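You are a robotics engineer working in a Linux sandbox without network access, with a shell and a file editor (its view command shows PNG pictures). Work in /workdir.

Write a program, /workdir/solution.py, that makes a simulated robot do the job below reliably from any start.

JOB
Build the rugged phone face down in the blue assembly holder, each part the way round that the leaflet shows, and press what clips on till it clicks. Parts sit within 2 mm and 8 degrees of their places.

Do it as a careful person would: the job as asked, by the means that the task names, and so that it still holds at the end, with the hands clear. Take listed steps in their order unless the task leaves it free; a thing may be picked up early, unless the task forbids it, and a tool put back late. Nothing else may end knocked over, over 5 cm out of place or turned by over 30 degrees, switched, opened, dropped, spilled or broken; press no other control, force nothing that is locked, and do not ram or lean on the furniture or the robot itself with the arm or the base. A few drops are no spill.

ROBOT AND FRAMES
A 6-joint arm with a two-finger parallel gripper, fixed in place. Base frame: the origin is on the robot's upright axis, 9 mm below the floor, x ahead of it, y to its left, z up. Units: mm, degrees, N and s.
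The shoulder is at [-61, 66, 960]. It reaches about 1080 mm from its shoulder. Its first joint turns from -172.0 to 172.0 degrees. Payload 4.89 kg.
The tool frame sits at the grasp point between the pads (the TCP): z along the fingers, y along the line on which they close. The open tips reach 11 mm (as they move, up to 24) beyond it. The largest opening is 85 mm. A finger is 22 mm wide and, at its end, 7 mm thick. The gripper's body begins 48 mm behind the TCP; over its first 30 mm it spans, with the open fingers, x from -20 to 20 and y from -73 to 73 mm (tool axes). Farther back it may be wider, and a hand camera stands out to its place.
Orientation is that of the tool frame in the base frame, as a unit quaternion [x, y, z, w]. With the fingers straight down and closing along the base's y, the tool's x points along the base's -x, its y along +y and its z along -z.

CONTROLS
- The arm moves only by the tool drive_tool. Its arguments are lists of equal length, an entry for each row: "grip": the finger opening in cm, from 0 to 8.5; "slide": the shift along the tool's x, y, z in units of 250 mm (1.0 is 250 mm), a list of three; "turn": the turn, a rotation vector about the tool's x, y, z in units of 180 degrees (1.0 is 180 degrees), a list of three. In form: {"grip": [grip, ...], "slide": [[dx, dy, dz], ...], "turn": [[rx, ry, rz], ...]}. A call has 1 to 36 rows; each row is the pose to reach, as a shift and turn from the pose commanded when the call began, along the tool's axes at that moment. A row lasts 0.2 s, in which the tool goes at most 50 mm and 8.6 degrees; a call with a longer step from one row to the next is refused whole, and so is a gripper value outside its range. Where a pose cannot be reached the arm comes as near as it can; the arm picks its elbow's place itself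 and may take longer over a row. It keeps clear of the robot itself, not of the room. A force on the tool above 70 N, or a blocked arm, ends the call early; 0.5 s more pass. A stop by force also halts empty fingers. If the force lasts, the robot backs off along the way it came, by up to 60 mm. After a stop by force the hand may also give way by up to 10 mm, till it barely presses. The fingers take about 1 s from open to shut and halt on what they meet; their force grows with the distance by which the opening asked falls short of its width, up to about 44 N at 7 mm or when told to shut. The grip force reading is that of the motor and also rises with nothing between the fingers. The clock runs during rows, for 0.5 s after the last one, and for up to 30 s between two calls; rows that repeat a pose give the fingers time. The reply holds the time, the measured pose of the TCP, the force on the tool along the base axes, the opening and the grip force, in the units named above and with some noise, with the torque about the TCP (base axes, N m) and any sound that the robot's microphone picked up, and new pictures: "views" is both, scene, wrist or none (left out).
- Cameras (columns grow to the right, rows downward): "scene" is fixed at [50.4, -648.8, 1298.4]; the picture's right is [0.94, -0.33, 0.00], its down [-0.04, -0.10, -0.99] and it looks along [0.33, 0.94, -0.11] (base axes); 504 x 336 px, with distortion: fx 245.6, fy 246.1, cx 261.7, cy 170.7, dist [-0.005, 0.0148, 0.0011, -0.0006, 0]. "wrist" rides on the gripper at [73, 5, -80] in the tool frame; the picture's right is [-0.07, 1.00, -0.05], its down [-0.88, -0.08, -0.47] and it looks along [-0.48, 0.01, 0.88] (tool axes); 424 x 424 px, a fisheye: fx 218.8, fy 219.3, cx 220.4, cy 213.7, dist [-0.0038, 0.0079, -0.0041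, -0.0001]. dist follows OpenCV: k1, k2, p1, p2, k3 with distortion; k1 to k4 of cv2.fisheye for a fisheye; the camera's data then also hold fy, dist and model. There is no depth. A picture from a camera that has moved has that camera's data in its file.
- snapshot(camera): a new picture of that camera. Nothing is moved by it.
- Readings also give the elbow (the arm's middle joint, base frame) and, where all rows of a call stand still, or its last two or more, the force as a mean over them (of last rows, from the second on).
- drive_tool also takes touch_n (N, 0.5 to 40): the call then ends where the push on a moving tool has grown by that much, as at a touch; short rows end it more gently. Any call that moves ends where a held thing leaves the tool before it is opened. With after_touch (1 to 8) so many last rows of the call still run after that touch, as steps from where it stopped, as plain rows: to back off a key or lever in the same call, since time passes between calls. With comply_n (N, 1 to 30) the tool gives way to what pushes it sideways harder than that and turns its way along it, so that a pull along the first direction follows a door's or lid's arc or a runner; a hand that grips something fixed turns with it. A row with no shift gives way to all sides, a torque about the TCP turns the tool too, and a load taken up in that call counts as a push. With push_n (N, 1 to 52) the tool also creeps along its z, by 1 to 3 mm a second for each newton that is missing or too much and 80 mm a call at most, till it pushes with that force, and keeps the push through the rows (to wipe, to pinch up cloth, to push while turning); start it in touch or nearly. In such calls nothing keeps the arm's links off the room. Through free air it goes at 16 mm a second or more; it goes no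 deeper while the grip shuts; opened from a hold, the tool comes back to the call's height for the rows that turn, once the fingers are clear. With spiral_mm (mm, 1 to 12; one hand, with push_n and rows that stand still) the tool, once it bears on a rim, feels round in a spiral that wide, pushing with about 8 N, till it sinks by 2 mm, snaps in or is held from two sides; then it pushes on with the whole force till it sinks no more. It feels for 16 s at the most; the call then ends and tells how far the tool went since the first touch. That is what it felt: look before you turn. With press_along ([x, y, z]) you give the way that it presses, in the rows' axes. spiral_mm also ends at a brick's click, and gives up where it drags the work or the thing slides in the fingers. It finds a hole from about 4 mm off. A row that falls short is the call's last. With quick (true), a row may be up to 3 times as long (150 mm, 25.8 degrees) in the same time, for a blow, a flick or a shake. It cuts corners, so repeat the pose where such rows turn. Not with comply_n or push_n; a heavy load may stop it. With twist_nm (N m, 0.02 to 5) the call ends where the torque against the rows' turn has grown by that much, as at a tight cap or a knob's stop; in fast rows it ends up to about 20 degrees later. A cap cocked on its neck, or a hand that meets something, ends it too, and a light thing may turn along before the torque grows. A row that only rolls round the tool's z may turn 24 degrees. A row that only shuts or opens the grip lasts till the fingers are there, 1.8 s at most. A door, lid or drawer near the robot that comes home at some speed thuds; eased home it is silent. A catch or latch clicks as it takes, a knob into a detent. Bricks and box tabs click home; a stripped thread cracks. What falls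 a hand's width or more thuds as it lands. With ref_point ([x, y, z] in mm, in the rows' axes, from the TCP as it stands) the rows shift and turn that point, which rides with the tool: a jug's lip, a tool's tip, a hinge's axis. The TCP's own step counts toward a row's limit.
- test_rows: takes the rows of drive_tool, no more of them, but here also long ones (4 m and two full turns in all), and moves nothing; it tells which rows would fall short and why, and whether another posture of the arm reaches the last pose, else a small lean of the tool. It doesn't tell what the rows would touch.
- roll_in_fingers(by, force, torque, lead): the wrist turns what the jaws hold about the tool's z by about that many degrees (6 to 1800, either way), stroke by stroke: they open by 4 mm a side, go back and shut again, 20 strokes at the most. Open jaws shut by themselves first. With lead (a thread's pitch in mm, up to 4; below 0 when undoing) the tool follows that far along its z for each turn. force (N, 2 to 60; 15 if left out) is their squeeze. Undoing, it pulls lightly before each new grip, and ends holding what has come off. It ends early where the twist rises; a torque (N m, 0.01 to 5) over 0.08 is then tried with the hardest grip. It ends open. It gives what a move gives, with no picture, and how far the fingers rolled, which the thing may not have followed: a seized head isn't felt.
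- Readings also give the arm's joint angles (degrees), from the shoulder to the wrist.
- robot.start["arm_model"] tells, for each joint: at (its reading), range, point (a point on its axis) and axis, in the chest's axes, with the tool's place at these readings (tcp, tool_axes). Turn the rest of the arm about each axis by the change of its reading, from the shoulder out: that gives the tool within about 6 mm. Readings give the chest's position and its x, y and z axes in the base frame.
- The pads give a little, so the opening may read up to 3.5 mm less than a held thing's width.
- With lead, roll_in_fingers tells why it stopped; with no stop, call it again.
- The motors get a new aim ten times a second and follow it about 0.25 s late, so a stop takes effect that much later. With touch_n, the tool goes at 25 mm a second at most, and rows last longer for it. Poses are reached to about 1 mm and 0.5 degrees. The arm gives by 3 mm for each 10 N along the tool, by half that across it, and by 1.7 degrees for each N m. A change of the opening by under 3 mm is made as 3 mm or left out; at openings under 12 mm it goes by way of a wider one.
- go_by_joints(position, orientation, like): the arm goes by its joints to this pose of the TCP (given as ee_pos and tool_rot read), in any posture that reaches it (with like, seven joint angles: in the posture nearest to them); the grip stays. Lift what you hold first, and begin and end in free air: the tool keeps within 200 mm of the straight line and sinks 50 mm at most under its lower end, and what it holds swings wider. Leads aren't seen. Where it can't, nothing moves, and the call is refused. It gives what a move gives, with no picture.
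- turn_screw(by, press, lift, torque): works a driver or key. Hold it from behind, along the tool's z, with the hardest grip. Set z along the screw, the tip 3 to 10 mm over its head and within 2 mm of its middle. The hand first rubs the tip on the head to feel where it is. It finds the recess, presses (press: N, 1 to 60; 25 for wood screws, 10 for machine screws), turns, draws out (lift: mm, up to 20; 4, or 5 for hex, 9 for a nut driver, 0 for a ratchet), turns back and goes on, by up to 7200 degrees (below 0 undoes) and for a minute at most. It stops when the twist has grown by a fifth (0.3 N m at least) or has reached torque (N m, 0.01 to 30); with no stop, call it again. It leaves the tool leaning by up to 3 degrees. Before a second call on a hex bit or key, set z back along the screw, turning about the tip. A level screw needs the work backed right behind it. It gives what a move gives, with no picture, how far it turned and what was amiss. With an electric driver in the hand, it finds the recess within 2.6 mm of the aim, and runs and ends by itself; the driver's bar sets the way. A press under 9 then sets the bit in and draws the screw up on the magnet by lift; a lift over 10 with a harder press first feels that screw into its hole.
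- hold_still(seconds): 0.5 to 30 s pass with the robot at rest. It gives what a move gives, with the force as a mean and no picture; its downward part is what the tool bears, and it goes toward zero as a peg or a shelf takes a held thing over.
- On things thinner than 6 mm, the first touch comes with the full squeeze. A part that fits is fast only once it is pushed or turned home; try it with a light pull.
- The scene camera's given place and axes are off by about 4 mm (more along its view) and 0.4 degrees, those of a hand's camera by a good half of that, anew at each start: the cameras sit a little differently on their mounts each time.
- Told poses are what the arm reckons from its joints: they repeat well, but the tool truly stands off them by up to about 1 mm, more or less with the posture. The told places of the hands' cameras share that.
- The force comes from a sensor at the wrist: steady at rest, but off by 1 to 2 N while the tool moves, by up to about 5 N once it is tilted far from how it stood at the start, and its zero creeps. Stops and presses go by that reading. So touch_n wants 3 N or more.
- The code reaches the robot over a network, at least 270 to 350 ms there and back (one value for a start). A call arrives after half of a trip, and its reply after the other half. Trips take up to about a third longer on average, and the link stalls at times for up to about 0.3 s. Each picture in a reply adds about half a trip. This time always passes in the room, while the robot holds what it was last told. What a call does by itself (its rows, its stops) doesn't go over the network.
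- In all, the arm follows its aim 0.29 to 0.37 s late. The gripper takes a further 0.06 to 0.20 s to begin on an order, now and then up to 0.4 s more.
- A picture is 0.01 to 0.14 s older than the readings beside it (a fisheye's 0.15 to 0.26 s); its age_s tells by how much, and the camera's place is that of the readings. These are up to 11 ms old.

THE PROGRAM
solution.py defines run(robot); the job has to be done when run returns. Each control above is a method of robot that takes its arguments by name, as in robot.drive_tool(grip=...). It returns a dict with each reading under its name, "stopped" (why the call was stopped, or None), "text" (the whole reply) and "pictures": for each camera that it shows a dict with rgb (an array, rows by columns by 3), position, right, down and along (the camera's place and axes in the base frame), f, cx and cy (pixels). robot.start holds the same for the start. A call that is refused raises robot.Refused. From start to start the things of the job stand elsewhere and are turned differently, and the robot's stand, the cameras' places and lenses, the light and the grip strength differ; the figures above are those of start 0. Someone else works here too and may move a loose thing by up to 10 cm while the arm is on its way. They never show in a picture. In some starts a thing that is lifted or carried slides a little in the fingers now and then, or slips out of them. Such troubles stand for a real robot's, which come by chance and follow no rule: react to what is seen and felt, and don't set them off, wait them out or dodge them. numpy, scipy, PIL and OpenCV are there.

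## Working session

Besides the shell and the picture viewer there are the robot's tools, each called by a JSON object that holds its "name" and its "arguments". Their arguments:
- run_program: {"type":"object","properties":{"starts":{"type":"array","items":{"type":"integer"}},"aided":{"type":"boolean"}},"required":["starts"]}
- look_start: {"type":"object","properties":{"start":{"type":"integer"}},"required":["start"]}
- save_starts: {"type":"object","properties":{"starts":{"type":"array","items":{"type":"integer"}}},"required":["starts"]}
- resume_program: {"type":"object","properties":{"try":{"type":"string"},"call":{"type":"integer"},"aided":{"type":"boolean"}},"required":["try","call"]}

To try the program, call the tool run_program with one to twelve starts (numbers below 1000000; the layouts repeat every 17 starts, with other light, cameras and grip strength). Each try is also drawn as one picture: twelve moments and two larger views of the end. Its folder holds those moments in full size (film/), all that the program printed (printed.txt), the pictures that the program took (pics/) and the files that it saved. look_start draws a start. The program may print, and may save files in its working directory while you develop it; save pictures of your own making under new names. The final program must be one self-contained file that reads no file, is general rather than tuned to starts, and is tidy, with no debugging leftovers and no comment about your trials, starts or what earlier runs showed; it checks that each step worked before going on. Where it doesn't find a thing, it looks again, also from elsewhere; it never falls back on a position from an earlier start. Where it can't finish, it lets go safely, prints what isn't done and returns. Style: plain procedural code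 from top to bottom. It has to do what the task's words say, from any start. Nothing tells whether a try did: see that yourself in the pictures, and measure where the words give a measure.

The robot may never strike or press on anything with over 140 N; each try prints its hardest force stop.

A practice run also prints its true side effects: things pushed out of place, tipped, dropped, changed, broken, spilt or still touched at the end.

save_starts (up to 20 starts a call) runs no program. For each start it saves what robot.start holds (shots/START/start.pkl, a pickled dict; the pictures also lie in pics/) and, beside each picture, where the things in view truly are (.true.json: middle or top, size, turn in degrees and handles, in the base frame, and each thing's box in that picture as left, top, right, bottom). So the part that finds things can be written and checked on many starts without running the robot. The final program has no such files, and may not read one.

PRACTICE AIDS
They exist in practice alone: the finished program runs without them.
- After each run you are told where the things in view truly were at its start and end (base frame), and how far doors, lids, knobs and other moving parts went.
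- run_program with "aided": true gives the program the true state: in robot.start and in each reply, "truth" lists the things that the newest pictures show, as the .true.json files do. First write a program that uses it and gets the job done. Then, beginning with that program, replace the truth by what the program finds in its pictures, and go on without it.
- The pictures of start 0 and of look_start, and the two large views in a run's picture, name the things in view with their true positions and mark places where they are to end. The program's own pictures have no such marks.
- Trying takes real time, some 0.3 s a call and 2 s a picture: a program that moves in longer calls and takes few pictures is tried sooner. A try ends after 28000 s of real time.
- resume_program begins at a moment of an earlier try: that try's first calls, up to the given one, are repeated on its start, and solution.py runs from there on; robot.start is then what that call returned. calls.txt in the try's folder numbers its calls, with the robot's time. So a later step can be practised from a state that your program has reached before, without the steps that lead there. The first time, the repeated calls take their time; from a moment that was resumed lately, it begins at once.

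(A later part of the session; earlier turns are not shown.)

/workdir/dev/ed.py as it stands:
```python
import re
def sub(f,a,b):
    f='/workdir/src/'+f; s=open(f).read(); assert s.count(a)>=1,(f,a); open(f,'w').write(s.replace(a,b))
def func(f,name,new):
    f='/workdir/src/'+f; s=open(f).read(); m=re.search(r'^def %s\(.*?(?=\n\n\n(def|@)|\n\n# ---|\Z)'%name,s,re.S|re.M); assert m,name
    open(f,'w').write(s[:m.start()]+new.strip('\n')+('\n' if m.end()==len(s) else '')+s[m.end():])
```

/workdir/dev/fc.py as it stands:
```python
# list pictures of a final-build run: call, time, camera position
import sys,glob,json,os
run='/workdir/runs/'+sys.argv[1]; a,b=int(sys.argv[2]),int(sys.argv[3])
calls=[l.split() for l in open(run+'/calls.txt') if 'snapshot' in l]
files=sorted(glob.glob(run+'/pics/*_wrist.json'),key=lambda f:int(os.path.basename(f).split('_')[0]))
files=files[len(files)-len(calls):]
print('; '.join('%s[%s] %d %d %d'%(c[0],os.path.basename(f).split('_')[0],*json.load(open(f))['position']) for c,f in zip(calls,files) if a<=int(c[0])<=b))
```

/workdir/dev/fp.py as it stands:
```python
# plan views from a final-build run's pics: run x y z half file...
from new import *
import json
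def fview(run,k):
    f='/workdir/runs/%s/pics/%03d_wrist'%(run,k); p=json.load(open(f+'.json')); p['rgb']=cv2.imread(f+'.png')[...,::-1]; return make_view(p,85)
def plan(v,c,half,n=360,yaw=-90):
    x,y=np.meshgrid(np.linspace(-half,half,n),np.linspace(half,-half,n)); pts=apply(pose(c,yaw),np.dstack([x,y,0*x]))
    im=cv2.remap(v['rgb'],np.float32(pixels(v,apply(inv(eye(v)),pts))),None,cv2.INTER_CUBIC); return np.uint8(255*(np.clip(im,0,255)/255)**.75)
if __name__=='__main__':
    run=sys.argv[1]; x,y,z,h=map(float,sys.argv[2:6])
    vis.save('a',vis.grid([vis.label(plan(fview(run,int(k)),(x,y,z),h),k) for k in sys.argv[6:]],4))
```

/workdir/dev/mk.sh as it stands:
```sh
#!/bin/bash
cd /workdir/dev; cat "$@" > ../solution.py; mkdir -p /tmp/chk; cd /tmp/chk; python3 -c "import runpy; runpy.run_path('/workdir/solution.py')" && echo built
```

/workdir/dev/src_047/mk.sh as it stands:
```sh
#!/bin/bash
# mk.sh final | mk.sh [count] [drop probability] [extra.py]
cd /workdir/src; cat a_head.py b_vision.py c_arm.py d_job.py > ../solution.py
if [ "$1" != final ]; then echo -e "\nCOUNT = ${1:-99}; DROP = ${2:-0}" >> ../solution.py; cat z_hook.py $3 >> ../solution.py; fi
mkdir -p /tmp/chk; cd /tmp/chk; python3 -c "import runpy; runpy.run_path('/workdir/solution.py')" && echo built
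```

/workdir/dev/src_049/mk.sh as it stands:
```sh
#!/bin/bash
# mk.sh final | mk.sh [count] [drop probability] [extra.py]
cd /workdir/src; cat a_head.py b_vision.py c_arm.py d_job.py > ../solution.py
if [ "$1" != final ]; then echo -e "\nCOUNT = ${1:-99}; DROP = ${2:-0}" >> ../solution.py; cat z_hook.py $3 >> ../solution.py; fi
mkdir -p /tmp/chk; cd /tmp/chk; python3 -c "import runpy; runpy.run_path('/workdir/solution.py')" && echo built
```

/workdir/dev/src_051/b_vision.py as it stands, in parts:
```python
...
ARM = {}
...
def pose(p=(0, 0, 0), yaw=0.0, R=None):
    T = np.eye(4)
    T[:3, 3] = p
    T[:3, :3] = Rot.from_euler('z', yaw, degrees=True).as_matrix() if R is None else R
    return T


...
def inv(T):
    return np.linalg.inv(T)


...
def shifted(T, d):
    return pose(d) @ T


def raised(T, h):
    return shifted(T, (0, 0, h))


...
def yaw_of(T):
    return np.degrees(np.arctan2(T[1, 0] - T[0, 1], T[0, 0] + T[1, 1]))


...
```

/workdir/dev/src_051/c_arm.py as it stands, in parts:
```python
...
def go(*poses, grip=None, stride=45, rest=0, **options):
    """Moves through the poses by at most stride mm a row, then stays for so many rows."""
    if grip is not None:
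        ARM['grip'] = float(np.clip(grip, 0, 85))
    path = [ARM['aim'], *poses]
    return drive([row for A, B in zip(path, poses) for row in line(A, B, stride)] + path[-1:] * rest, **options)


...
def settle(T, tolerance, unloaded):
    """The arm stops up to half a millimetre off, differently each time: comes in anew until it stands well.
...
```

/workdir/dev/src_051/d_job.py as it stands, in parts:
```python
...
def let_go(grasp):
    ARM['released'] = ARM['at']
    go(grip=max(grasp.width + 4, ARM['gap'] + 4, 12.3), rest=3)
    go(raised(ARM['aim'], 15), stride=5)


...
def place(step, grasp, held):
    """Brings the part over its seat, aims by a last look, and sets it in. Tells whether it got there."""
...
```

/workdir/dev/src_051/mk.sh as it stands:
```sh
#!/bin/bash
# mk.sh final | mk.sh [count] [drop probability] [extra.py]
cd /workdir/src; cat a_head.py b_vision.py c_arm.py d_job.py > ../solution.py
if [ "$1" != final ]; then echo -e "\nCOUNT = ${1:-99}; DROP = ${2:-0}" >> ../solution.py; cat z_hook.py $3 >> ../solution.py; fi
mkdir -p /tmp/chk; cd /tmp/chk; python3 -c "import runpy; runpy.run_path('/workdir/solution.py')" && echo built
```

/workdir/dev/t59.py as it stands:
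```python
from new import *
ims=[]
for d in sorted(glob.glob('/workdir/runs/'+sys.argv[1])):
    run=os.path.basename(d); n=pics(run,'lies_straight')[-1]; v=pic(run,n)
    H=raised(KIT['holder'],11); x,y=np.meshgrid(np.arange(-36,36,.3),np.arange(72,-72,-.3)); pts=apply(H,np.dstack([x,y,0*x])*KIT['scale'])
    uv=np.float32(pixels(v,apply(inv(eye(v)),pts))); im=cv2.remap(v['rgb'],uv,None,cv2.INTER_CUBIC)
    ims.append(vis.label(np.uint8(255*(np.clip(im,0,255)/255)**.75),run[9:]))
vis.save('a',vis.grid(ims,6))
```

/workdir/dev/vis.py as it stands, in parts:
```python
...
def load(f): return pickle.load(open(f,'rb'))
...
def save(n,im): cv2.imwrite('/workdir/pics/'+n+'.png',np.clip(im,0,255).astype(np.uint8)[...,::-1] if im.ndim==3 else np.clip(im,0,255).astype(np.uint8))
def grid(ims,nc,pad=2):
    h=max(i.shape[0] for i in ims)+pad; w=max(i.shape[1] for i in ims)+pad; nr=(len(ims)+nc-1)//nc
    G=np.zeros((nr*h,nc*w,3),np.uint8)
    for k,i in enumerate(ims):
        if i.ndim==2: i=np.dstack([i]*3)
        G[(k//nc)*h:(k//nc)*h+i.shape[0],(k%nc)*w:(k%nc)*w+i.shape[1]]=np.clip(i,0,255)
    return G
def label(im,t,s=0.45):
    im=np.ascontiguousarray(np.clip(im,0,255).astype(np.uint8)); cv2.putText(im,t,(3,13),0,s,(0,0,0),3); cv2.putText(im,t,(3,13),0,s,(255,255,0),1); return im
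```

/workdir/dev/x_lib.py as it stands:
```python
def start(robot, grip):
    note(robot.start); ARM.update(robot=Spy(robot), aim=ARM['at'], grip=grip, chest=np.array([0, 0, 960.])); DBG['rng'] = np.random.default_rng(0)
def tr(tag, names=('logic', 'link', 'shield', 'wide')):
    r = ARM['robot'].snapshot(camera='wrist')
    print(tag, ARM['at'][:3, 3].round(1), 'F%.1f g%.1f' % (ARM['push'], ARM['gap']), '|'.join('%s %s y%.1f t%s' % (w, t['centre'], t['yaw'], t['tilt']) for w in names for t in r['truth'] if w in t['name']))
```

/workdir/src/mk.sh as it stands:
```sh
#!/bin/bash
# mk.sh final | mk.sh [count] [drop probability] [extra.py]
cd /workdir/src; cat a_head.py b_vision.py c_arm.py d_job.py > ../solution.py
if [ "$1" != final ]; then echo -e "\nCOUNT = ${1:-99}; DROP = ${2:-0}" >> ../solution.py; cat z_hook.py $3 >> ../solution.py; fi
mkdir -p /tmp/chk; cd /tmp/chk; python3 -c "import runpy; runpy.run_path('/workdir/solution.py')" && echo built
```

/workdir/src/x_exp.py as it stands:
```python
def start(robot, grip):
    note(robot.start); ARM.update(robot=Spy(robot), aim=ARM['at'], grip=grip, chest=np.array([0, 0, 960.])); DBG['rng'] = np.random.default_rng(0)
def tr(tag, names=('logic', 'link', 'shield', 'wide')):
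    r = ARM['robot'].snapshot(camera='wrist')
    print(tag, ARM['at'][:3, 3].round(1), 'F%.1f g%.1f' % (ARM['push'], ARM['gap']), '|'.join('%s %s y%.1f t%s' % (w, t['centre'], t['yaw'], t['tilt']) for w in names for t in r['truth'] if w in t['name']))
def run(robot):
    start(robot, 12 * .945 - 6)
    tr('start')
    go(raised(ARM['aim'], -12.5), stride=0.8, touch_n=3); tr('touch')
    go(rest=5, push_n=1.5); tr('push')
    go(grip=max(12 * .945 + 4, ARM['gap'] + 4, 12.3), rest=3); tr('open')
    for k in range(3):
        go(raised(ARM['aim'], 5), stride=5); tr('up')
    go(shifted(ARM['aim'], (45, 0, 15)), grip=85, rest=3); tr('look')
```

{"name": "resume_program", "arguments": {"try": "052_start260", "call": 520, "aided": true}}

```text
start 260: the program ran to its end; ended at 1067 s after 15 calls; force stops 0; side effects: none; picture: runs/053_start260/film.png
truly, at the start (base frame, mm): touch screen module middle [593.0, 706.0, 751.0], turned -74.0 degrees; rugged phone battery middle [739.0, 662.0, 752.0], turned -74.0 degrees; metal mid frame middle [615.0, 627.0, 751.0], turned -74.0 degrees; orange back shell middle [637.0, 548.0, 754.0], turned -74.0 degrees; black lens guard middle [713.0, 193.0, 751.0], turned -75.0 degrees
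truly, at the end (base frame, mm): logic board middle [753.0, 425.0, 754.0], turned -85.0 degrees; red selfie camera middle [774.0, 442.0, 756.0], turned 95.0 degrees; ear speaker middle [776.0, 427.0, 756.0], turned 95.0 degrees; coin motor middle [777.0, 412.0, 756.0], turned 19.0 degrees; ringer speaker middle [676.0, 406.0, 756.0], turned 96.0 degrees; green port board middle [675.0, 429.0, 756.0], turned -85.0 degrees; rugged phone battery middle [710.0, 421.0, 756.0], turned -85.0 degrees; metal mid frame middle [723.0, 423.0, 752.0], turned -85.0 degrees; large camera middle [759.0, 441.0, 758.0], turned -85.0 degrees; blue wide camera middle [760.0, 426.0, 758.0], turned -85.0 degrees; copper shield can middle [757.0, 410.0, 757.0], turned -85.0 degrees; white card reader middle [743.0, 439.0, 757.0], turned 95.0 degrees; orange link strip middle [722.0, 435.0, 759.0], turned -100.0 degrees; orange back shell middle [637.0, 548.0, 754.0], turned -74.0 degrees; black lens guard middle [712.0, 193.0, 751.0], turned -75.0 degrees; black rubber bumper middle [773.0, 181.0, 752.0], turned -63.0 degrees
start [739.8 424.2 787.9] F-1.2 g11.0 logic [753.0, 425.0, 754.0] y-85.0 t0|link [711.0, 424.0, 762.0] y-86.0 t3|wide [761.0, 426.0, 758.0] y-85.0 t0
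touch [739.8 424.3 783.8] F0.5 g11.0 logic [753.0, 425.0, 754.0] y-85.0 t0|link [710.0, 424.0, 760.0] y-86.0 t3|wide [761.0, 426.0, 757.0] y-85.0 t0
push [739.8 424.4 783.6] F1.9 g11.0 logic [753.0, 425.0, 754.0] y-85.0 t0|link [710.0, 424.0, 759.0] y-86.0 t3|wide [761.0, 426.0, 757.0] y-85.0 t0
open [739.8 424.4 783.6] F2.1 g15.2 logic [753.0, 425.0, 754.0] y-85.0 t0|link [722.0, 432.0, 764.0] y-105.0 t80|wide [760.0, 426.0, 757.0] y-85.0 t0
up [739.7 424.3 787.5] F-1.0 g15.2 logic [753.0, 425.0, 754.0] y-85.0 t0|link [722.0, 433.0, 765.0] y-100.0 t83|wide [760.0, 426.0, 758.0] y-85.0 t0
up [740.  424.3 792.9] F-0.8 g15.2 logic [753.0, 425.0, 754.0] y-85.0 t0|link [722.0, 435.0, 761.0] y-98.0 t27|wide [760.0, 426.0, 758.0] y-85.0 t0
up [740.1 424.2 798. ] F-1.2 g15.2 logic [753.0, 425.0, 754.0] y-85.0 t0|link [722.0, 435.0, 759.0] y-100.0 t0|wide [760.0, 426.0, 758.0] y-85.0 t0
look [784.7 424.3 812.9] F-1.2 g85.1 logic [753.0, 425.0, 754.0] y-85.0 t0|link [722.0, 435.0, 759.0] y-100.0 t0|shield [757.0, 410.0, 757.0] y-85.0 t0|wide [760.0, 426.0, 758.0] y-85.0 t0
```

```bash
cd /workdir; cat > dev/x_rel.py <<'E'
def run(robot):
    start(robot, 12 * .945 - 6)
    dx, dy, yaw, up = PAR[:4]
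    A = ARM['at']; T = pose(A[:3, 3] + (dx, dy, 0), yaw) @ shifted(A, -A[:3, 3])
    if dx or dy or yaw:
        go(raised(T, 4)); settle(T, (0.12, 0.12, 1), ARM['push'])
    go(raised(ARM['aim'], -12.5), stride=0.8, touch_n=3)
    if up: go(raised(ARM['aim'], up))
    else: go(rest=5, push_n=1.5)
    print(PAR, 'yaw %.1f' % yaw_of(ARM['at'] @ inv(A)), end=' '); tr('', ('link',))
    go(grip=max(12 * .945 + 4, ARM['gap'] + 4, 12.3), rest=3)
    go(raised(ARM['aim'], 15), stride=5)
    go(shifted(ARM['aim'], (45, 0, 15)), grip=85, rest=3); tr('', ('logic', 'link'))
    go(shifted(ARM['aim'], (0, 0, 60)), shifted(ARM['aim'], (-600, 0, 60)) @ pose(yaw=90))
E
cat > dev/xr.sh <<'E'
#!/bin/bash
cd /workdir; (echo "PAR = ($2,)"; cat dev/x_lib.py dev/$1) > src/x_exp.py; src/mk.sh 99 0 x_exp.py > /dev/null
E
chmod +x dev/xr.sh; dev/xr.sh x_rel.py "0.6,0,0,0"
```

```text
(no output)
```

{"name": "resume_program", "arguments": {"try": "052_start260", "call": 520, "aided": true}}

```text
start 260: the program ran to its end; ended at 1073 s after 12 calls; force stops 0; side effects: none; picture: runs/054_start260/film.png
truly, at the start (base frame, mm): touch screen module middle [593.0, 706.0, 751.0], turned -74.0 degrees; rugged phone battery middle [739.0, 662.0, 752.0], turned -74.0 degrees; metal mid frame middle [615.0, 627.0, 751.0], turned -74.0 degrees; orange back shell middle [637.0, 548.0, 754.0], turned -74.0 degrees; black lens guard middle [713.0, 193.0, 751.0], turned -75.0 degrees
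truly, at the end (base frame, mm): touch screen module middle [723.0, 423.0, 748.0], turned -85.0 degrees; ringer speaker middle [677.0, 406.0, 756.0], turned 95.0 degrees; rugged phone battery middle [710.0, 421.0, 756.0], turned -85.0 degrees; metal mid frame middle [723.0, 423.0, 752.0], turned -85.0 degrees; orange back shell middle [637.0, 548.0, 754.0], turned -74.0 degrees; black lens guard middle [712.0, 193.0, 751.0], turned -75.0 degrees; black rubber bumper middle [748.0, 278.0, 752.0], turned -96.0 degrees
(0.6, 0, 0, 0) yaw -0.0  [740.5 424.2 783.7] F1.7 g11.0 link [711.0, 424.0, 759.0] y-86.0 t3
 [785.2 424.2 813.1] F-0.8 g85.1 logic [753.0, 425.0, 754.0] y-85.0 t0|link [711.0, 419.0, 759.0] y-79.0 t0
```

```bash
cd /workdir; sed -i "s/    go(shifted(ARM\['aim'\], (0, 0, 60)).*/    go(shifted(ARM['aim'], (0, 0, 160)), shifted(ARM['aim'], (-750, 100, 160)))/" dev/x_rel.py; dev/xr.sh x_rel.py "0,0,0,1"
```

```text
(no output)
```

{"name": "resume_program", "arguments": {"try": "052_start260", "call": 520, "aided": true}}

```text
start 260: the program ran to its end; ended at 1067 s after 8 calls; force stops 0; side effects: none; picture: runs/055_start260/film.png
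truly, at the start (base frame, mm): touch screen module middle [593.0, 706.0, 751.0], turned -74.0 degrees; rugged phone battery middle [739.0, 662.0, 752.0], turned -74.0 degrees; metal mid frame middle [615.0, 627.0, 751.0], turned -74.0 degrees; orange back shell middle [637.0, 548.0, 754.0], turned -74.0 degrees; black lens guard middle [713.0, 193.0, 751.0], turned -75.0 degrees
truly, at the end (base frame, mm): rugged phone battery middle [710.0, 422.0, 756.0], turned -85.0 degrees; metal mid frame middle [723.0, 423.0, 752.0], turned -85.0 degrees; orange back shell middle [637.0, 548.0, 754.0], turned -74.0 degrees; black lens guard middle [712.0, 193.0, 751.0], turned -75.0 degrees
(0, 0, 0, 1) yaw -0.0  [740.  424.3 784.7] F-0.6 g11.0 link [710.0, 424.0, 760.0] y-86.0 t3
 [784.6 423.8 814.6] F-0.6 g85.1 logic [753.0, 425.0, 754.0] y-85.0 t0|link [710.0, 424.0, 758.0] y-86.0 t2
```

```bash
cd /workdir; dev/xr.sh x_rel.py "0.6,0,0,1"
```

```text
(no output)
```

{"name": "resume_program", "arguments": {"try": "052_start260", "call": 520, "aided": true}}

```text
start 260: the program ran to its end; ended at 1073 s after 12 calls; force stops 0; side effects: none; picture: runs/056_start260/film.png
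truly, at the start (base frame, mm): touch screen module middle [593.0, 706.0, 751.0], turned -74.0 degrees; rugged phone battery middle [739.0, 662.0, 752.0], turned -74.0 degrees; metal mid frame middle [615.0, 627.0, 751.0], turned -74.0 degrees; orange back shell middle [637.0, 548.0, 754.0], turned -74.0 degrees; black lens guard middle [713.0, 193.0, 751.0], turned -75.0 degrees
truly, at the end (base frame, mm): rugged phone battery middle [710.0, 422.0, 756.0], turned -85.0 degrees; metal mid frame middle [723.0, 423.0, 752.0], turned -85.0 degrees; orange back shell middle [637.0, 548.0, 754.0], turned -74.0 degrees; black lens guard middle [712.0, 193.0, 751.0], turned -75.0 degrees
(0.6, 0, 0, 1) yaw -0.0  [740.6 424.3 784.8] F-0.9 g11.0 link [711.0, 424.0, 760.0] y-86.0 t3
 [785.2 424.  814.5] F-1.1 g85.1 logic [753.0, 425.0, 754.0] y-85.0 t0|link [711.0, 424.0, 758.0] y-86.0 t2
```

```bash
cd /workdir; dev/xr.sh x_rel.py "-0.6,0,0,1"
```

```text
(no output)
```

{"name": "resume_program", "arguments": {"try": "052_start260", "call": 520, "aided": true}}

```text
start 260: the program ran to its end; ended at 1078 s after 14 calls; force stops 0; side effects: none; picture: runs/057_start260/film.png
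truly, at the start (base frame, mm): touch screen module middle [593.0, 706.0, 751.0], turned -74.0 degrees; rugged phone battery middle [739.0, 662.0, 752.0], turned -74.0 degrees; metal mid frame middle [615.0, 627.0, 751.0], turned -74.0 degrees; orange back shell middle [637.0, 548.0, 754.0], turned -74.0 degrees; black lens guard middle [713.0, 193.0, 751.0], turned -75.0 degrees
truly, at the end (base frame, mm): rugged phone battery middle [710.0, 422.0, 756.0], turned -85.0 degrees; metal mid frame middle [723.0, 423.0, 752.0], turned -85.0 degrees; orange back shell middle [637.0, 548.0, 754.0], turned -74.0 degrees; black lens guard middle [712.0, 193.0, 751.0], turned -75.0 degrees
(-0.6, 0, 0, 1) yaw -0.0  [739.2 423.9 784.7] F-0.4 g11.0 link [710.0, 424.0, 760.0] y-86.0 t3
 [783.9 424.2 814.6] F-1.1 g85.1 logic [753.0, 425.0, 754.0] y-85.0 t0|link [711.0, 424.0, 758.0] y-85.0 t2
```

```bash
cd /workdir; dev/xr.sh x_rel.py "0,0.6,0,1"
```

```text
(no output)
```

{"name": "resume_program", "arguments": {"try": "052_start260", "call": 520, "aided": true}}

```text
start 260: the program ran to its end; ended at 1073 s after 12 calls; force stops 0; side effects: none; picture: runs/058_start260/film.png
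truly, at the start (base frame, mm): touch screen module middle [593.0, 706.0, 751.0], turned -74.0 degrees; rugged phone battery middle [739.0, 662.0, 752.0], turned -74.0 degrees; metal mid frame middle [615.0, 627.0, 751.0], turned -74.0 degrees; orange back shell middle [637.0, 548.0, 754.0], turned -74.0 degrees; black lens guard middle [713.0, 193.0, 751.0], turned -75.0 degrees
truly, at the end (base frame, mm): rugged phone battery middle [710.0, 422.0, 756.0], turned -85.0 degrees; metal mid frame middle [723.0, 423.0, 752.0], turned -85.0 degrees; orange back shell middle [637.0, 548.0, 754.0], turned -74.0 degrees; black lens guard middle [712.0, 193.0, 751.0], turned -75.0 degrees
(0, 0.6, 0, 1) yaw -0.0  [739.8 424.8 784.9] F-0.5 g11.0 link [710.0, 425.0, 760.0] y-86.0 t3
 [784.6 424.7 814.7] F-0.8 g85.1 logic [753.0, 425.0, 754.0] y-85.0 t0|link [711.0, 424.0, 758.0] y-87.0 t3
```

```bash
cd /workdir; dev/xr.sh x_rel.py "0,-0.6,0,1"
```

```text
(no output)
```

{"name": "resume_program", "arguments": {"try": "052_start260", "call": 520, "aided": true}}

```text
start 260: the program ran to its end; ended at 1070 s after 10 calls; force stops 0; side effects: none; picture: runs/059_start260/film.png
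truly, at the start (base frame, mm): touch screen module middle [593.0, 706.0, 751.0], turned -74.0 degrees; rugged phone battery middle [739.0, 662.0, 752.0], turned -74.0 degrees; metal mid frame middle [615.0, 627.0, 751.0], turned -74.0 degrees; orange back shell middle [637.0, 548.0, 754.0], turned -74.0 degrees; black lens guard middle [713.0, 193.0, 751.0], turned -75.0 degrees
truly, at the end (base frame, mm): rugged phone battery middle [710.0, 422.0, 756.0], turned -85.0 degrees; metal mid frame middle [723.0, 423.0, 752.0], turned -85.0 degrees; orange back shell middle [637.0, 548.0, 754.0], turned -74.0 degrees; black lens guard middle [712.0, 193.0, 751.0], turned -75.0 degrees
(0, -0.6, 0, 1) yaw -0.0  [739.5 423.6 784.7] F-0.8 g11.0 link [710.0, 424.0, 760.0] y-86.0 t3
 [784.3 423.5 814.5] F-0.8 g85.1 logic [753.0, 425.0, 754.0] y-85.0 t0|link [711.0, 424.0, 758.0] y-85.0 t2
```

```bash
cd /workdir; awk '$1>=486 && $1<=490' runs/037_start208/log.txt | cut -c1-140; cat > dev/x_rel2.py <<'E'
def run(robot):
    start(robot, 12 * .945 - 6)
    go(raised(ARM['aim'], PAR[0]))
    tr('', ('link',))
    go(grip=ARM['gap'] + 4.3, rest=3)
    go(raised(ARM['aim'], 15), stride=5)
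    go(shifted(ARM['aim'], (45, 0, 15)), grip=85, rest=3); tr('', ('logic', 'link'))
    go(shifted(ARM['aim'], (0, 0, 160)), shifted(ARM['aim'], (-750, 150, 160)))
E
dev/xr.sh x_rel2.py 1.2
```

```text
486 place/settle 988.9  [720.7, 359.9, 782.1] F [-0.1, -0.1, 0.2] gap 5.9 12.0 27.4 
487 place 991.4 {'touch_n': 3} [720.7, 360.0, 779.2] F [0.5, -0.4, 1.3] gap 5.9 12.0 27.3 stopped in row 8: TOUCH
488 place 993.3 {'push_n': 1.5} [720.7, 360.0, 779.2] F [0.26, -0.35, 1.43] gap 5.9 12.0 27.9 
489 place/let_go 995.0  [720.7, 360.0, 779.2] F [0.24, -0.32, 0.72] gap 16.0 16.1 0.0 
490 place/let_go 996.5  [720.6, 360.1, 793.4] F [-0.3, -0.2, -0.6] gap 16.0 16.1 0.1 
```

{"name": "resume_program", "arguments": {"try": "037_start208", "call": 488, "aided": true}}

```text
start 208: the program ran to its end; ended at 1006 s after 7 calls; force stops 0; side effects: none; picture: runs/060_start208/film.png
truly, at the start (base frame, mm): touch screen module middle [561.0, 670.0, 746.0], turned -86.0 degrees; logic board middle [692.0, 679.0, 745.0], turned 105.0 degrees; green port board middle [619.0, 246.0, 748.0], turned 89.0 degrees; rugged phone battery middle [701.0, 593.0, 747.0], turned -86.0 degrees; metal mid frame middle [566.0, 584.0, 746.0], turned -86.0 degrees; orange link strip middle [707.0, 508.0, 746.0], turned -86.0 degrees; orange back shell middle [571.0, 499.0, 749.0], turned -86.0 degrees; black lens guard middle [608.0, 165.0, 747.0], turned -98.0 degrees; black column foot middle [570.0, -172.0, 754.0], turned -89.0 degrees; square microscope column middle [639.0, -64.0, 755.0], turned -89.0 degrees; white focus mount middle [689.0, -170.0, 762.0], turned -89.0 degrees; stand parts board middle [690.0, -135.0, 738.0], turned -89.0 degrees
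truly, at the end (base frame, mm): rugged phone battery middle [689.0, 358.0, 751.0], turned -89.0 degrees; metal mid frame middle [703.0, 359.0, 747.0], turned -89.0 degrees; orange link strip middle [690.0, 361.0, 753.0], turned -89.0 degrees; orange back shell middle [571.0, 499.0, 749.0], turned -86.0 degrees; black lens guard middle [608.0, 165.0, 747.0], turned -98.0 degrees
 [720.7 360.  779.9] F0.6 g12.0 link [689.0, 361.0, 755.0] y-89.0 t0
 [765.6 359.9 809.5] F0.0 g85.2 logic [734.0, 359.0, 749.0] y-90.0 t0|link [690.0, 361.0, 753.0] y-89.0 t2
```

```bash
cd /workdir/dev; python3 - <<'E'
from ed import *
sub('d_job.py','''        go(rest=5, push_n=1.5)
    let_go(grasp)
    return True''','''        if name == 'link':  # it springs away if it is let go under load
            go(raised(ARM['aim'], 1.2))
        else:
            go(rest=5, push_n=1.5)
    let_go(grasp)
    return True''')
E
cd ..; grep -c 'lies_straight .*push_n' runs/0{46,47,48,49,51}*/log.txt | grep -v ':0' | sed 's/runs\///; s/\/log.txt//' | tr '\n' ' '; echo; grep -h '^# link(' runs/051*/log.txt | tr '\n' ' '; echo; python3 - <<'E'
import glob,json,os,numpy as np
for run in sorted(glob.glob('/workdir/runs/052*')):
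    calls=[l.split() for l in open(run+'/calls.txt') if 'snapshot' in l]
    files=sorted(glob.glob(run+'/pics/*_wrist.json'),key=lambda f:int(os.path.basename(f).split('_')[0])); files=files[len(files)-len(calls):]
    P=np.array([json.load(open(f))['position'] for f in files])
    hits=[(calls[i][0],os.path.basename(files[i])[:3],P[i,:2].round().tolist()) for i in range(len(P)-4) if abs(P[i+1:i+3]-P[i]-[(-50,0,0),(0,55,0)]).max()<4]
    print(run[-3:],len(hits),hits[:4])
E
```

```text
046_start220:1 046_start221:1 048_start225:3 048_start231:2 049_start232:1 051_start240:1 051_start242:1 051_start244:1 051_start247:1 
# link(-1.51 0.18 0.00 y-2.9) # link(-0.55 0.47 0.00 y-1.1) # link(0.04 0.27 0.00 y0.4) # link(-0.54 0.34 0.00 y-1.5) # link(-0.11 0.52 0.00 y-0.3) # link(0.06 0.23 0.00 y-0.5) # link(-0.79 0.41 0.00 y-2.1) # link(-0.47 0.27 0.00 y-1.3) # link(0.27 0.09 0.00 y0.4) # link(0.59 0.41 0.00 y1.0) # link(0.97 0.27 0.00 y2.4) # link(0.55 0.45 0.00 y1.1) # link(0.24 0.54 0.00 y0.2) # link(-0.23 0.42 -0.00 y-1.0) # link(0.54 0.62 0.00 y1.0) # link(-0.12 0.28 0.00 y-0.5) 
252 0 []
253 0 []
254 4 [('452', '503', [748.0, 322.0]), ('474', '526', [545.0, 654.0]), ('494', '547', [545.0, 654.0]), ('514', '568', [544.0, 653.0])]
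255 0 []
256 0 []
257 0 []
258 0 []
259 0 []
260 24 [('556', '609', [705.0, 435.0]), ('571', '625', [702.0, 448.0]), ('586', '641', [702.0, 469.0]), ('601', '656', [688.0, 462.0])]
261 0 []
262 0 []
263 0 []
```

```bash
cd /workdir
src/mk.sh; cd dev; python3 - <<'E'
from fp import *
r='052_start254'
ims=[vis.label(plan(fview(r,k),c,h,240,-88),str(k)) for k,c,h in ((503,(748,322,755),50),(526,(545,654,766),30),(547,(545,654,766),30),(568,(545,654,766),30))]
vis.save('a',vis.grid(ims,4))
E
```

```text
built
```

View /workdir/pics/a.png

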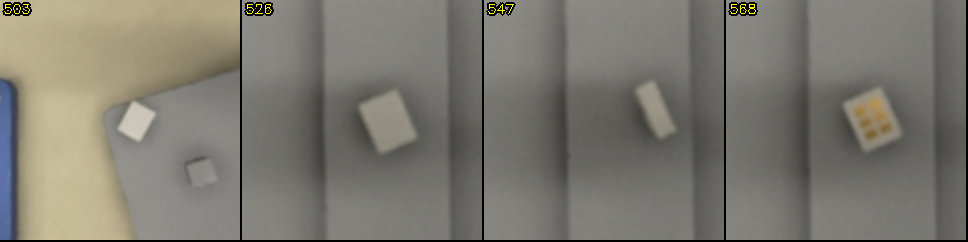

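{"name": "run_program", "arguments": {"starts": [264,265,266,267,268,269,270,271,274,275,276,277], "aided": false}}

```text
start 264: the program ran to its end; ended at 1566 s after 742 calls; force stops 0; side effects: none; picture: runs/061_start264/film.png
truly, at the start (base frame, mm): touch screen module middle [710.0, 600.0, 752.0], turned -91.0 degrees; logic board middle [839.0, 600.0, 752.0], turned 71.0 degrees; green port board middle [691.0, 196.0, 753.0], turned 80.0 degrees; rugged phone battery middle [837.0, 517.0, 753.0], turned -91.0 degrees; metal mid frame middle [709.0, 519.0, 753.0], turned -91.0 degrees; white card reader middle [799.0, 218.0, 753.0], turned 177.0 degrees; orange link strip middle [835.0, 437.0, 753.0], turned -91.0 degrees; orange back shell middle [707.0, 438.0, 755.0], turned -91.0 degrees; black lens guard middle [699.0, 129.0, 753.0], turned -81.0 degrees; black column foot middle [562.0, -184.0, 764.0], turned -96.0 degrees; square microscope column middle [651.0, -76.0, 765.0], turned -96.0 degrees; white focus mount middle [691.0, -198.0, 772.0], turned -96.0 degrees; stand parts board middle [696.0, -160.0, 746.0], turned -96.0 degrees; stereo microscope head middle [814.0, -203.0, 798.0], turned -96.0 degrees; microscope base middle [683.0, -376.0, 747.0], turned -96.0 degrees; module board middle [727.0, 134.0, 744.0], turned -81.0 degrees
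truly, at the end (base frame, mm): orange back shell middle [771.0, 328.0, 761.0], turned -96.0 degrees; black lens guard middle [809.0, 331.0, 766.0], turned 84.0 degrees; black rubber bumper middle [717.0, 315.0, 766.0], turned 99.0 degrees; black rubber bumper middle [825.0, 341.0, 766.0], turned -87.0 degrees; black rubber bumper middle [721.0, 352.0, 766.0], turned -87.0 degrees; black rubber bumper middle [821.0, 304.0, 766.0], turned -66.0 degrees; module board middle [728.0, 133.0, 744.0], turned -81.0 degrees; leaflet middle [1074.0, 326.0, 873.0], turned -83.0 degrees; phone parts board middle [760.0, 518.0, 747.0], turned -91.0 degrees; square microscope column middle [651.0, -76.0, 765.0], turned -96.0 degrees
The phone is built.

start 265: the program ran to its end; ended at 1550 s after 735 calls; force stops 0; side effects: none; picture: runs/061_start265/film.png
truly, at the start (base frame, mm): touch screen module middle [761.0, 502.0, 755.0], turned -102.0 degrees; logic board middle [893.0, 469.0, 755.0], turned 84.0 degrees; ringer speaker middle [800.0, -122.0, 757.0], turned -98.0 degrees; rugged phone battery middle [875.0, 391.0, 756.0], turned -102.0 degrees; metal mid frame middle [743.0, 419.0, 756.0], turned -102.0 degrees; copper shield can middle [837.0, -63.0, 757.0], turned -76.0 degrees; orange link strip middle [858.0, 309.0, 756.0], turned -102.0 degrees; orange back shell middle [726.0, 335.0, 758.0], turned -102.0 degrees; black lens guard middle [731.0, -64.0, 757.0], turned -76.0 degrees; square microscope column middle [665.0, -242.0, 768.0], turned -97.0 degrees; black column foot middle [571.0, -354.0, 767.0], turned -97.0 degrees; stand parts board middle [712.0, -329.0, 749.0], turned -97.0 degrees; module board middle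 [756.0, -58.0, 747.0], turned -76.0 degrees; white focus mount middle [706.0, -369.0, 776.0], turned -97.0 degrees
truly, at the end (base frame, mm): orange back shell middle [788.0, 158.0, 764.0], turned -96.0 degrees; black lens guard middle [828.0, 161.0, 770.0], turned 84.0 degrees; black rubber bumper middle [731.0, 145.0, 770.0], turned 104.0 degrees; black rubber bumper middle [841.0, 132.0, 770.0], turned -52.0 degrees; black rubber bumper middle [736.0, 184.0, 770.0], turned -53.0 degrees; black rubber bumper middle [845.0, 171.0, 770.0], turned -89.0 degrees; leaflet middle [1063.0, 179.0, 880.0], turned -94.0 degrees; module board middle [756.0, -58.0, 747.0], turned -75.0 degrees; phone parts board middle [796.0, 408.0, 750.0], turned -102.0 degrees; square microscope column middle [665.0, -242.0, 768.0], turned -97.0 degrees
The phone is built.

start 266: the program ran to its end; ended at 1617 s after 756 calls; force stops 0; side effects: none; picture: runs/061_start266/film.png
truly, at the start (base frame, mm): touch screen module middle [624.0, 725.0, 745.0], turned -92.0 degrees; rugged phone battery middle [751.0, 640.0, 746.0], turned -92.0 degrees; metal mid frame middle [622.0, 643.0, 745.0], turned -92.0 degrees; orange back shell middle [620.0, 561.0, 748.0], turned -92.0 degrees
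truly, at the end (base frame, mm): orange back shell middle [696.0, 381.0, 753.0], turned -91.0 degrees; black lens guard middle [734.0, 386.0, 758.0], turned -91.0 degrees; black rubber bumper middle [749.0, 361.0, 759.0], turned 70.0 degrees; black rubber bumper middle [644.0, 400.0, 759.0], turned -96.0 degrees; black rubber bumper middle [643.0, 363.0, 759.0], turned -85.0 degrees; black rubber bumper middle [749.0, 398.0, 759.0], turned 107.0 degrees; leaflet middle [943.0, 421.0, 874.0], turned -94.0 degrees; module board middle [678.0, 192.0, 737.0], turned -92.0 degrees; phone parts board middle [674.0, 642.0, 740.0], turned -92.0 degrees; square microscope column middle [615.0, -31.0, 758.0], turned -91.0 degrees
The phone is built.

start 267: the program ran to its end; ended at 1616 s after 748 calls; force stops 0; side effects: none; picture: runs/061_start267/film.png
truly, at the start (base frame, mm): touch screen module middle [623.0, 615.0, 752.0], turned -85.0 degrees; logic board middle [755.0, 629.0, 751.0], turned -88.0 degrees; green port board middle [618.0, 193.0, 753.0], turned -85.0 degrees; rugged phone battery middle [765.0, 540.0, 753.0], turned -85.0 degrees; metal mid frame middle [630.0, 530.0, 752.0], turned -85.0 degrees; orange back shell middle [650.0, 437.0, 755.0], turned -87.0 degrees; black lens guard middle [650.0, 121.0, 752.0], turned -68.0 degrees; module board middle [676.0, 131.0, 743.0], turned -68.0 degrees
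truly, at the end (base frame, mm): orange back shell middle [720.0, 331.0, 761.0], turned -85.0 degrees; black lens guard middle [758.0, 341.0, 766.0], turned 95.0 degrees; black rubber bumper middle [667.0, 306.0, 767.0], turned 116.0 degrees; black rubber bumper middle [777.0, 316.0, 767.0], turned -63.0 degrees; black rubber bumper middle [663.0, 345.0, 767.0], turned -66.0 degrees; black rubber bumper middle [773.0, 355.0, 767.0], turned 117.0 degrees; leaflet middle [969.0, 473.0, 873.0], turned -80.0 degrees; module board middle [676.0, 131.0, 743.0], turned -68.0 degrees; phone parts board middle [684.0, 534.0, 747.0], turned -85.0 degrees; square microscope column middle [686.0, -89.0, 764.0], turned -84.0 degrees
The phone is built.

start 268: the program ran to its end; ended at 1625 s after 759 calls; force stops 0; side effects: none; picture: runs/061_start268/film.png
truly, at the start (base frame, mm): touch screen module middle [604.0, 673.0, 753.0], turned -71.0 degrees; logic board middle [723.0, 712.0, 753.0], turned -88.0 degrees; ringer speaker middle [785.0, 99.0, 755.0], turned -72.0 degrees; green port board middle [714.0, 230.0, 755.0], turned 103.0 degrees; rugged phone battery middle [752.0, 638.0, 754.0], turned -71.0 degrees; metal mid frame middle [630.0, 596.0, 754.0], turned -71.0 degrees; copper shield can middle [827.0, 151.0, 755.0], turned -80.0 degrees; orange link strip middle [778.0, 562.0, 754.0], turned -71.0 degrees; orange back shell middle [657.0, 519.0, 756.0], turned -71.0 degrees; black lens guard middle [727.0, 157.0, 755.0], turned -80.0 degrees; square microscope column middle [729.0, -27.0, 766.0], turned -84.0 degrees; black column foot middle [665.0, -150.0, 765.0], turned -84.0 degrees; stand parts board middle [791.0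, -98.0, 747.0], turned -84.0 degrees; module board middle [751.0, 161.0, 746.0], turned -80.0 degrees; white focus mount middle [793.0, -137.0, 773.0], turned -84.0 degrees
truly, at the end (base frame, mm): orange back shell middle [760.0, 394.0, 762.0], turned -84.0 degrees; black lens guard middle [796.0, 405.0, 767.0], turned 96.0 degrees; black rubber bumper middle [814.0, 381.0, 767.0], turned -96.0 degrees; black rubber bumper middle [709.0, 370.0, 767.0], turned -73.0 degrees; black rubber bumper middle [705.0, 407.0, 767.0], turned -74.0 degrees; black rubber bumper middle [810.0, 418.0, 767.0], turned 110.0 degrees; leaflet middle [1037.0, 296.0, 870.0], turned -99.0 degrees; module board middle [751.0, 161.0, 746.0], turned -80.0 degrees; phone parts board middle [679.0, 613.0, 749.0], turned -71.0 degrees; square microscope column middle [729.0, -27.0, 766.0], turned -84.0 degrees
The phone is built.

start 269: the program ran to its end; ended at 1705 s after 799 calls; force stops 0; side effects: none; picture: runs/061_start269/film.png
truly, at the start (base frame, mm): touch screen module middle [524.0, 653.0, 755.0], turned -90.0 degrees; logic board middle [652.0, 656.0, 755.0], turned -87.0 degrees; ringer speaker middle [590.0, 103.0, 757.0], turned 93.0 degrees; green port board middle [541.0, 239.0, 757.0], turned 64.0 degrees; rugged phone battery middle [651.0, 573.0, 756.0], turned -90.0 degrees; metal mid frame middle [524.0, 572.0, 756.0], turned -90.0 degrees; copper shield can middle [640.0, 147.0, 757.0], turned -91.0 degrees; orange back shell middle [525.0, 492.0, 758.0], turned -90.0 degrees; black lens guard middle [535.0, 172.0, 757.0], turned -91.0 degrees; module board middle [562.0, 172.0, 748.0], turned -91.0 degrees
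truly, at the end (base frame, mm): metal mid frame middle [602.0, 382.0, 757.0], turned -84.0 degrees; orange back shell middle [602.0, 382.0, 764.0], turned -85.0 degrees; black lens guard middle [638.0, 392.0, 769.0], turned -85.0 degrees; black rubber bumper middle [552.0, 358.0, 769.0], turned 93.0 degrees; black rubber bumper middle [652.0, 405.0, 769.0], turned -86.0 degrees; black rubber bumper middle [549.0, 395.0, 769.0], turned -86.0 degrees; black rubber bumper middle [655.0, 368.0, 769.0], turned 98.0 degrees; leaflet middle [870.0, 482.0, 876.0], turned -82.0 degrees; module board middle [562.0, 172.0, 748.0], turned -91.0 degrees; phone parts board middle [575.0, 573.0, 750.0], turned -90.0 degrees; square microscope column middle [570.0, -43.0, 766.0], turned -85.0 degrees
The phone is built.

start 270: the program ran to its end; ended at 1524 s after 748 calls; force stops 0; side effects: none; picture: runs/061_start270/film.png
truly, at the start (base frame, mm): touch screen module middle [556.0, 651.0, 762.0], turned -66.0 degrees; logic board middle [674.0, 707.0, 762.0], turned -84.0 degrees; green port board middle [697.0, 228.0, 763.0], turned 78.0 degrees; rugged phone battery middle [707.0, 629.0, 763.0], turned -66.0 degrees; metal mid frame middle [590.0, 576.0, 763.0], turned -66.0 degrees; large camera middle [788.0, 239.0, 764.0], turned 97.0 degrees; orange link strip middle [740.0, 558.0, 763.0], turned -66.0 degrees; orange back shell middle [624.0, 502.0, 765.0], turned -66.0 degrees; black lens guard middle [702.0, 153.0, 763.0], turned -83.0 degrees; square microscope column middle [644.0, -71.0, 775.0], turned -86.0 degrees; black column foot middle [575.0, -196.0, 774.0], turned -86.0 degrees; white focus mount middle [706.0,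 -186.0, 782.0], turned -86.0 degrees; stand parts board middle [705.0, -146.0, 756.0], turned -86.0 degrees; stereo microscope head middle [831.0, -168.0, 809.0], turned -86.0 degrees; module board middle [727.0, 156.0, 754.0], turned -83.0 degrees; microscope base middle [732.0, -362.0, 757.0], turned -86.0 degrees
truly, at the end (base frame, mm): metal mid frame middle [687.0, 347.0, 764.0], turned -85.0 degrees; orange back shell middle [687.0, 347.0, 771.0], turned -85.0 degrees; black lens guard middle [723.0, 357.0, 776.0], turned 95.0 degrees; black rubber bumper middle [633.0, 362.0, 776.0], turned -80.0 degrees; black rubber bumper middle [741.0, 333.0, 776.0], turned -77.0 degrees; black rubber bumper middle [738.0, 370.0, 776.0], turned -78.0 degrees; black rubber bumper middle [636.0, 324.0, 776.0], turned 113.0 degrees; leaflet middle [945.0, 416.0, 871.0], turned -89.0 degrees; module board middle [727.0, 155.0, 754.0], turned -83.0 degrees; phone parts board middle [637.0, 598.0, 757.0], turned -66.0 degrees; square microscope column middle [644.0, -71.0, 775.0], turned -86.0 degrees
The phone is built.

start 271: the program ran to its end; ended at 1530 s after 723 calls; force stops 0; side effects: none; picture: runs/061_start271/film.png
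truly, at the start (base frame, mm): touch screen module middle [539.0, 732.0, 763.0], turned -85.0 degrees; logic board middle [667.0, 736.0, 762.0], turned 97.0 degrees; ringer speaker middle [731.0, 119.0, 764.0], turned -71.0 degrees; green port board middle [632.0, 253.0, 764.0], turned -71.0 degrees; rugged phone battery middle [675.0, 651.0, 764.0], turned -87.0 degrees; metal mid frame middle [544.0, 645.0, 763.0], turned -87.0 degrees; orange link strip middle [679.0, 570.0, 763.0], turned -87.0 degrees; orange back shell middle [548.0, 561.0, 766.0], turned -87.0 degrees; black lens guard middle [657.0, 178.0, 763.0], turned -71.0 degrees
truly, at the end (base frame, mm): metal mid frame middle [679.0, 413.0, 764.0], turned -88.0 degrees; orange back shell middle [679.0, 413.0, 771.0], turned -88.0 degrees; black lens guard middle [717.0, 421.0, 777.0], turned 92.0 degrees; black rubber bumper middle [625.0, 430.0, 777.0], turned 109.0 degrees; black rubber bumper middle [626.0, 392.0, 777.0], turned 108.0 degrees; black rubber bumper middle [732.0, 434.0, 777.0], turned 109.0 degrees; black rubber bumper middle [733.0, 395.0, 777.0], turned 106.0 degrees; leaflet middle [973.0, 361.0, 889.0], turned -88.0 degrees; module board middle [681.0, 186.0, 755.0], turned -71.0 degrees; phone parts board middle [597.0, 647.0, 758.0], turned -87.0 degrees; square microscope column middle [620.0, -7.0, 774.0], turned -88.0 degrees
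The phone is built.

start 274: the program ran to its end; ended at 1583 s after 740 calls; force stops 0; side effects: none; picture: runs/061_start274/film.png
truly, at the start (base frame, mm): touch screen module middle [741.0, 563.0, 759.0], turned 86.0 degrees; logic board middle [876.0, 549.0, 759.0], turned -91.0 degrees; rugged phone battery middle [864.0, 466.0, 760.0], turned -95.0 degrees; metal mid frame middle [732.0, 479.0, 760.0], turned -95.0 degrees; orange back shell middle [719.0, 388.0, 762.0], turned 83.0 degrees; black lens guard middle [801.0, 32.0, 761.0], turned -91.0 degrees
truly, at the end (base frame, mm): orange back shell middle [850.0, 237.0, 768.0], turned -95.0 degrees; black lens guard middle [888.0, 240.0, 774.0], turned 85.0 degrees; black rubber bumper middle [794.0, 222.0, 774.0], turned 71.0 degrees; black rubber bumper middle [905.0, 251.0, 774.0], turned -96.0 degrees; black rubber bumper middle [902.0, 213.0, 774.0], turned -95.0 degrees; black rubber bumper middle [798.0, 261.0, 774.0], turned 84.0 degrees; leaflet middle [1141.0, 217.0, 875.0], turned -102.0 degrees; module board middle [825.0, 33.0, 752.0], turned -91.0 degrees; phone parts board middle [785.0, 474.0, 755.0], turned -95.0 degrees; square microscope column middle [741.0, -173.0, 770.0], turned -95.0 degrees
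The phone is built.

start 275: the program ran to its end; ended at 2042 s after 918 calls; force stops 0; side effects: none; picture: runs/061_start275/film.png
truly, at the start (base frame, mm): touch screen module middle [660.0, 572.0, 751.0], turned -89.0 degrees; logic board middle [794.0, 578.0, 751.0], turned 75.0 degrees; ringer speaker middle [759.0, -43.0, 753.0], turned 75.0 degrees; green port board middle [724.0, 119.0, 753.0], turned -79.0 degrees; rugged phone battery middle [793.0, 492.0, 752.0], turned -89.0 degrees; metal mid frame middle [662.0, 489.0, 752.0], turned -89.0 degrees; orange link strip middle [795.0, 409.0, 752.0], turned -89.0 degrees; orange back shell middle [664.0, 405.0, 754.0], turned -89.0 degrees; black lens guard middle [712.0, 38.0, 753.0], turned -95.0 degrees; phone parts board middle [715.0, 490.0, 746.0], turned -89.0 degrees
truly, at the end (base frame, mm): metal mid frame middle [758.0, 239.0, 753.0], turned -96.0 degrees; orange back shell middle [758.0, 239.0, 760.0], turned -96.0 degrees; black lens guard middle [797.0, 242.0, 765.0], turned 84.0 degrees; black rubber bumper middle [810.0, 214.0, 765.0], turned -107.0 degrees; black rubber bumper middle [707.0, 264.0, 765.0], turned -102.0 degrees; black rubber bumper middle [703.0, 226.0, 765.0], turned -103.0 degrees; black rubber bumper middle [814.0, 252.0, 765.0], turned -74.0 degrees; leaflet middle [1053.0, 170.0, 876.0], turned -102.0 degrees; module board middle [739.0, 36.0, 744.0], turned -95.0 degrees; phone parts board middle [715.0, 490.0, 746.0], turned -89.0 degrees; square microscope column middle [638.0, -162.0, 765.0], turned -96.0 degrees
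The phone is built.

start 276: the program ran to its end; ended at 1569 s after 721 calls; force stops 0; side effects: none; picture: runs/061_start276/film.png
truly, at the start (base frame, mm): touch screen module middle [561.0, 670.0, 746.0], turned -86.0 degrees; logic board middle [692.0, 679.0, 745.0], turned 105.0 degrees; ringer speaker middle [650.0, 79.0, 748.0], turned -113.0 degrees; green port board middle [619.0, 246.0, 748.0], turned 89.0 degrees; rugged phone battery middle [701.0, 593.0, 747.0], turned -86.0 degrees; metal mid frame middle [566.0, 584.0, 746.0], turned -86.0 degrees; copper shield can middle [704.0, 125.0, 747.0], turned -98.0 degrees; orange link strip middle [707.0, 508.0, 746.0], turned -86.0 degrees; orange back shell middle [571.0, 499.0, 749.0], turned -86.0 degrees; black lens guard middle [608.0, 165.0, 747.0], turned -98.0 degrees; phone parts board middle [620.0, 588.0, 741.0], turned -86.0 degrees
truly, at the end (base frame, mm): metal mid frame middle [703.0, 358.0, 747.0], turned -89.0 degrees; orange back shell middle [703.0, 358.0, 755.0], turned -89.0 degrees; black lens guard middle [742.0, 366.0, 760.0], turned -89.0 degrees; black rubber bumper middle [758.0, 379.0, 760.0], turned -99.0 degrees; black rubber bumper middle [648.0, 338.0, 760.0], turned -98.0 degrees; black rubber bumper middle [759.0, 339.0, 760.0], turned -98.0 degrees; black rubber bumper middle [647.0, 377.0, 760.0], turned -83.0 degrees; leaflet middle [953.0, 324.0, 856.0], turned -95.0 degrees; module board middle [633.0, 161.0, 738.0], turned -98.0 degrees; phone parts board middle [620.0, 588.0, 741.0], turned -86.0 degrees; square microscope column middle [639.0, -64.0, 755.0], turned -89.0 degrees
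The phone is built.

start 277: the program ran to its end; ended at 1574 s after 772 calls; force stops 0; side effects: none; picture: runs/061_start277/film.png
truly, at the start (base frame, mm): touch screen module middle [593.0, 706.0, 751.0], turned -74.0 degrees; logic board middle [717.0, 741.0, 750.0], turned -74.0 degrees; rugged phone battery middle [739.0, 662.0, 752.0], turned -74.0 degrees; metal mid frame middle [615.0, 627.0, 751.0], turned -74.0 degrees; orange link strip middle [761.0, 584.0, 751.0], turned -74.0 degrees; orange back shell middle [637.0, 548.0, 754.0], turned -74.0 degrees; phone parts board middle [665.0, 641.0, 746.0], turned -74.0 degrees
truly, at the end (base frame, mm): orange back shell middle [722.0, 423.0, 759.0], turned -84.0 degrees; black lens guard middle [759.0, 433.0, 765.0], turned 96.0 degrees; black rubber bumper middle [777.0, 410.0, 765.0], turned -55.0 degrees; black rubber bumper middle [668.0, 436.0, 765.0], turned -71.0 degrees; black rubber bumper middle [672.0, 399.0, 765.0], turned -70.0 degrees; black rubber bumper middle [773.0, 447.0, 765.0], turned -89.0 degrees; leaflet middle [1009.0, 475.0, 874.0], turned -94.0 degrees; module board middle [738.0, 200.0, 743.0], turned -75.0 degrees; phone parts board middle [665.0, 641.0, 746.0], turned -74.0 degrees; square microscope column middle [685.0, 3.0, 764.0], turned -85.0 degrees
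The phone is built.
```

```bash
cd /workdir; cp -r src dev/src_061; src/mk.sh final; dev/dr.sh '061*' 900 | grep -B1 -v '^==' ; for d in runs/061*; do echo -n "$(grep -c 'heard: snap' $d/log.txt) "; done; echo; grep -h '^# link(' runs/061*/log.txt | tr '\n' ' ' | sed 's/# link//g; s/ -\?0.00//g'; cd dev; python3 t59.py '061*'
```

```text
built
== 061_start269
RUB 1.2; RUB 2.2; NOTFLAT; U.96 s.40 t.59; @272 TRACK? port(-50 6 8); Rs270 0 0 c0.00; @281 ASIDE; U.98 s.33 t.25; @291 TRACK? port(-77 191 3); port 318
--
== 061_start275
!!110 drop; U.87; @122 TRACK? frame(-94 243 3); !!132 place/carry/travel left the tool; @134 LOST; U.27; U.54; U.00; U.34; U.74; @222 TRACK FALSE frame(-56 130 2); Rs270 0 34 c0.32; !!226 retrieve/pick left the tool; @228 PICKFAIL; U.74; @238 TRACK FALSE frame(-56 124 2); Rs270 0 51 c0.29; !!242 retrieve/pick left the tool; @244 PICKFAIL; U.75; @254 TRACK FALSE frame(-56 124 1); Rs270 0 17 c0.31; @260 PICKFAIL; U.75; @270 TRACK FALSE frame(-56 124 1); Rs270 0 0 c0.32; @279 ASIDE; U.86; @289 TRACK? frame(-96 249 3); frame 318
12 12 12 12 12 12 12 12 12 12 12 12 
(-0.56 0.12 y-0.9) (0.04 0.30 y-0.0) (0.15 0.06 y-0.0) (0.13 0.68 y-0.4) (0.21 0.33 y0.1) (0.10 0.09 y-0.4) (-0.49 0.47 y-1.1) (0.07 0.46 y0.6) (0.23 0.15 y0.2) (-0.19 0.30 y-1.0) (0.07 0.73 y-0.1) (0.02 -0.11 y-0.2) 
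```

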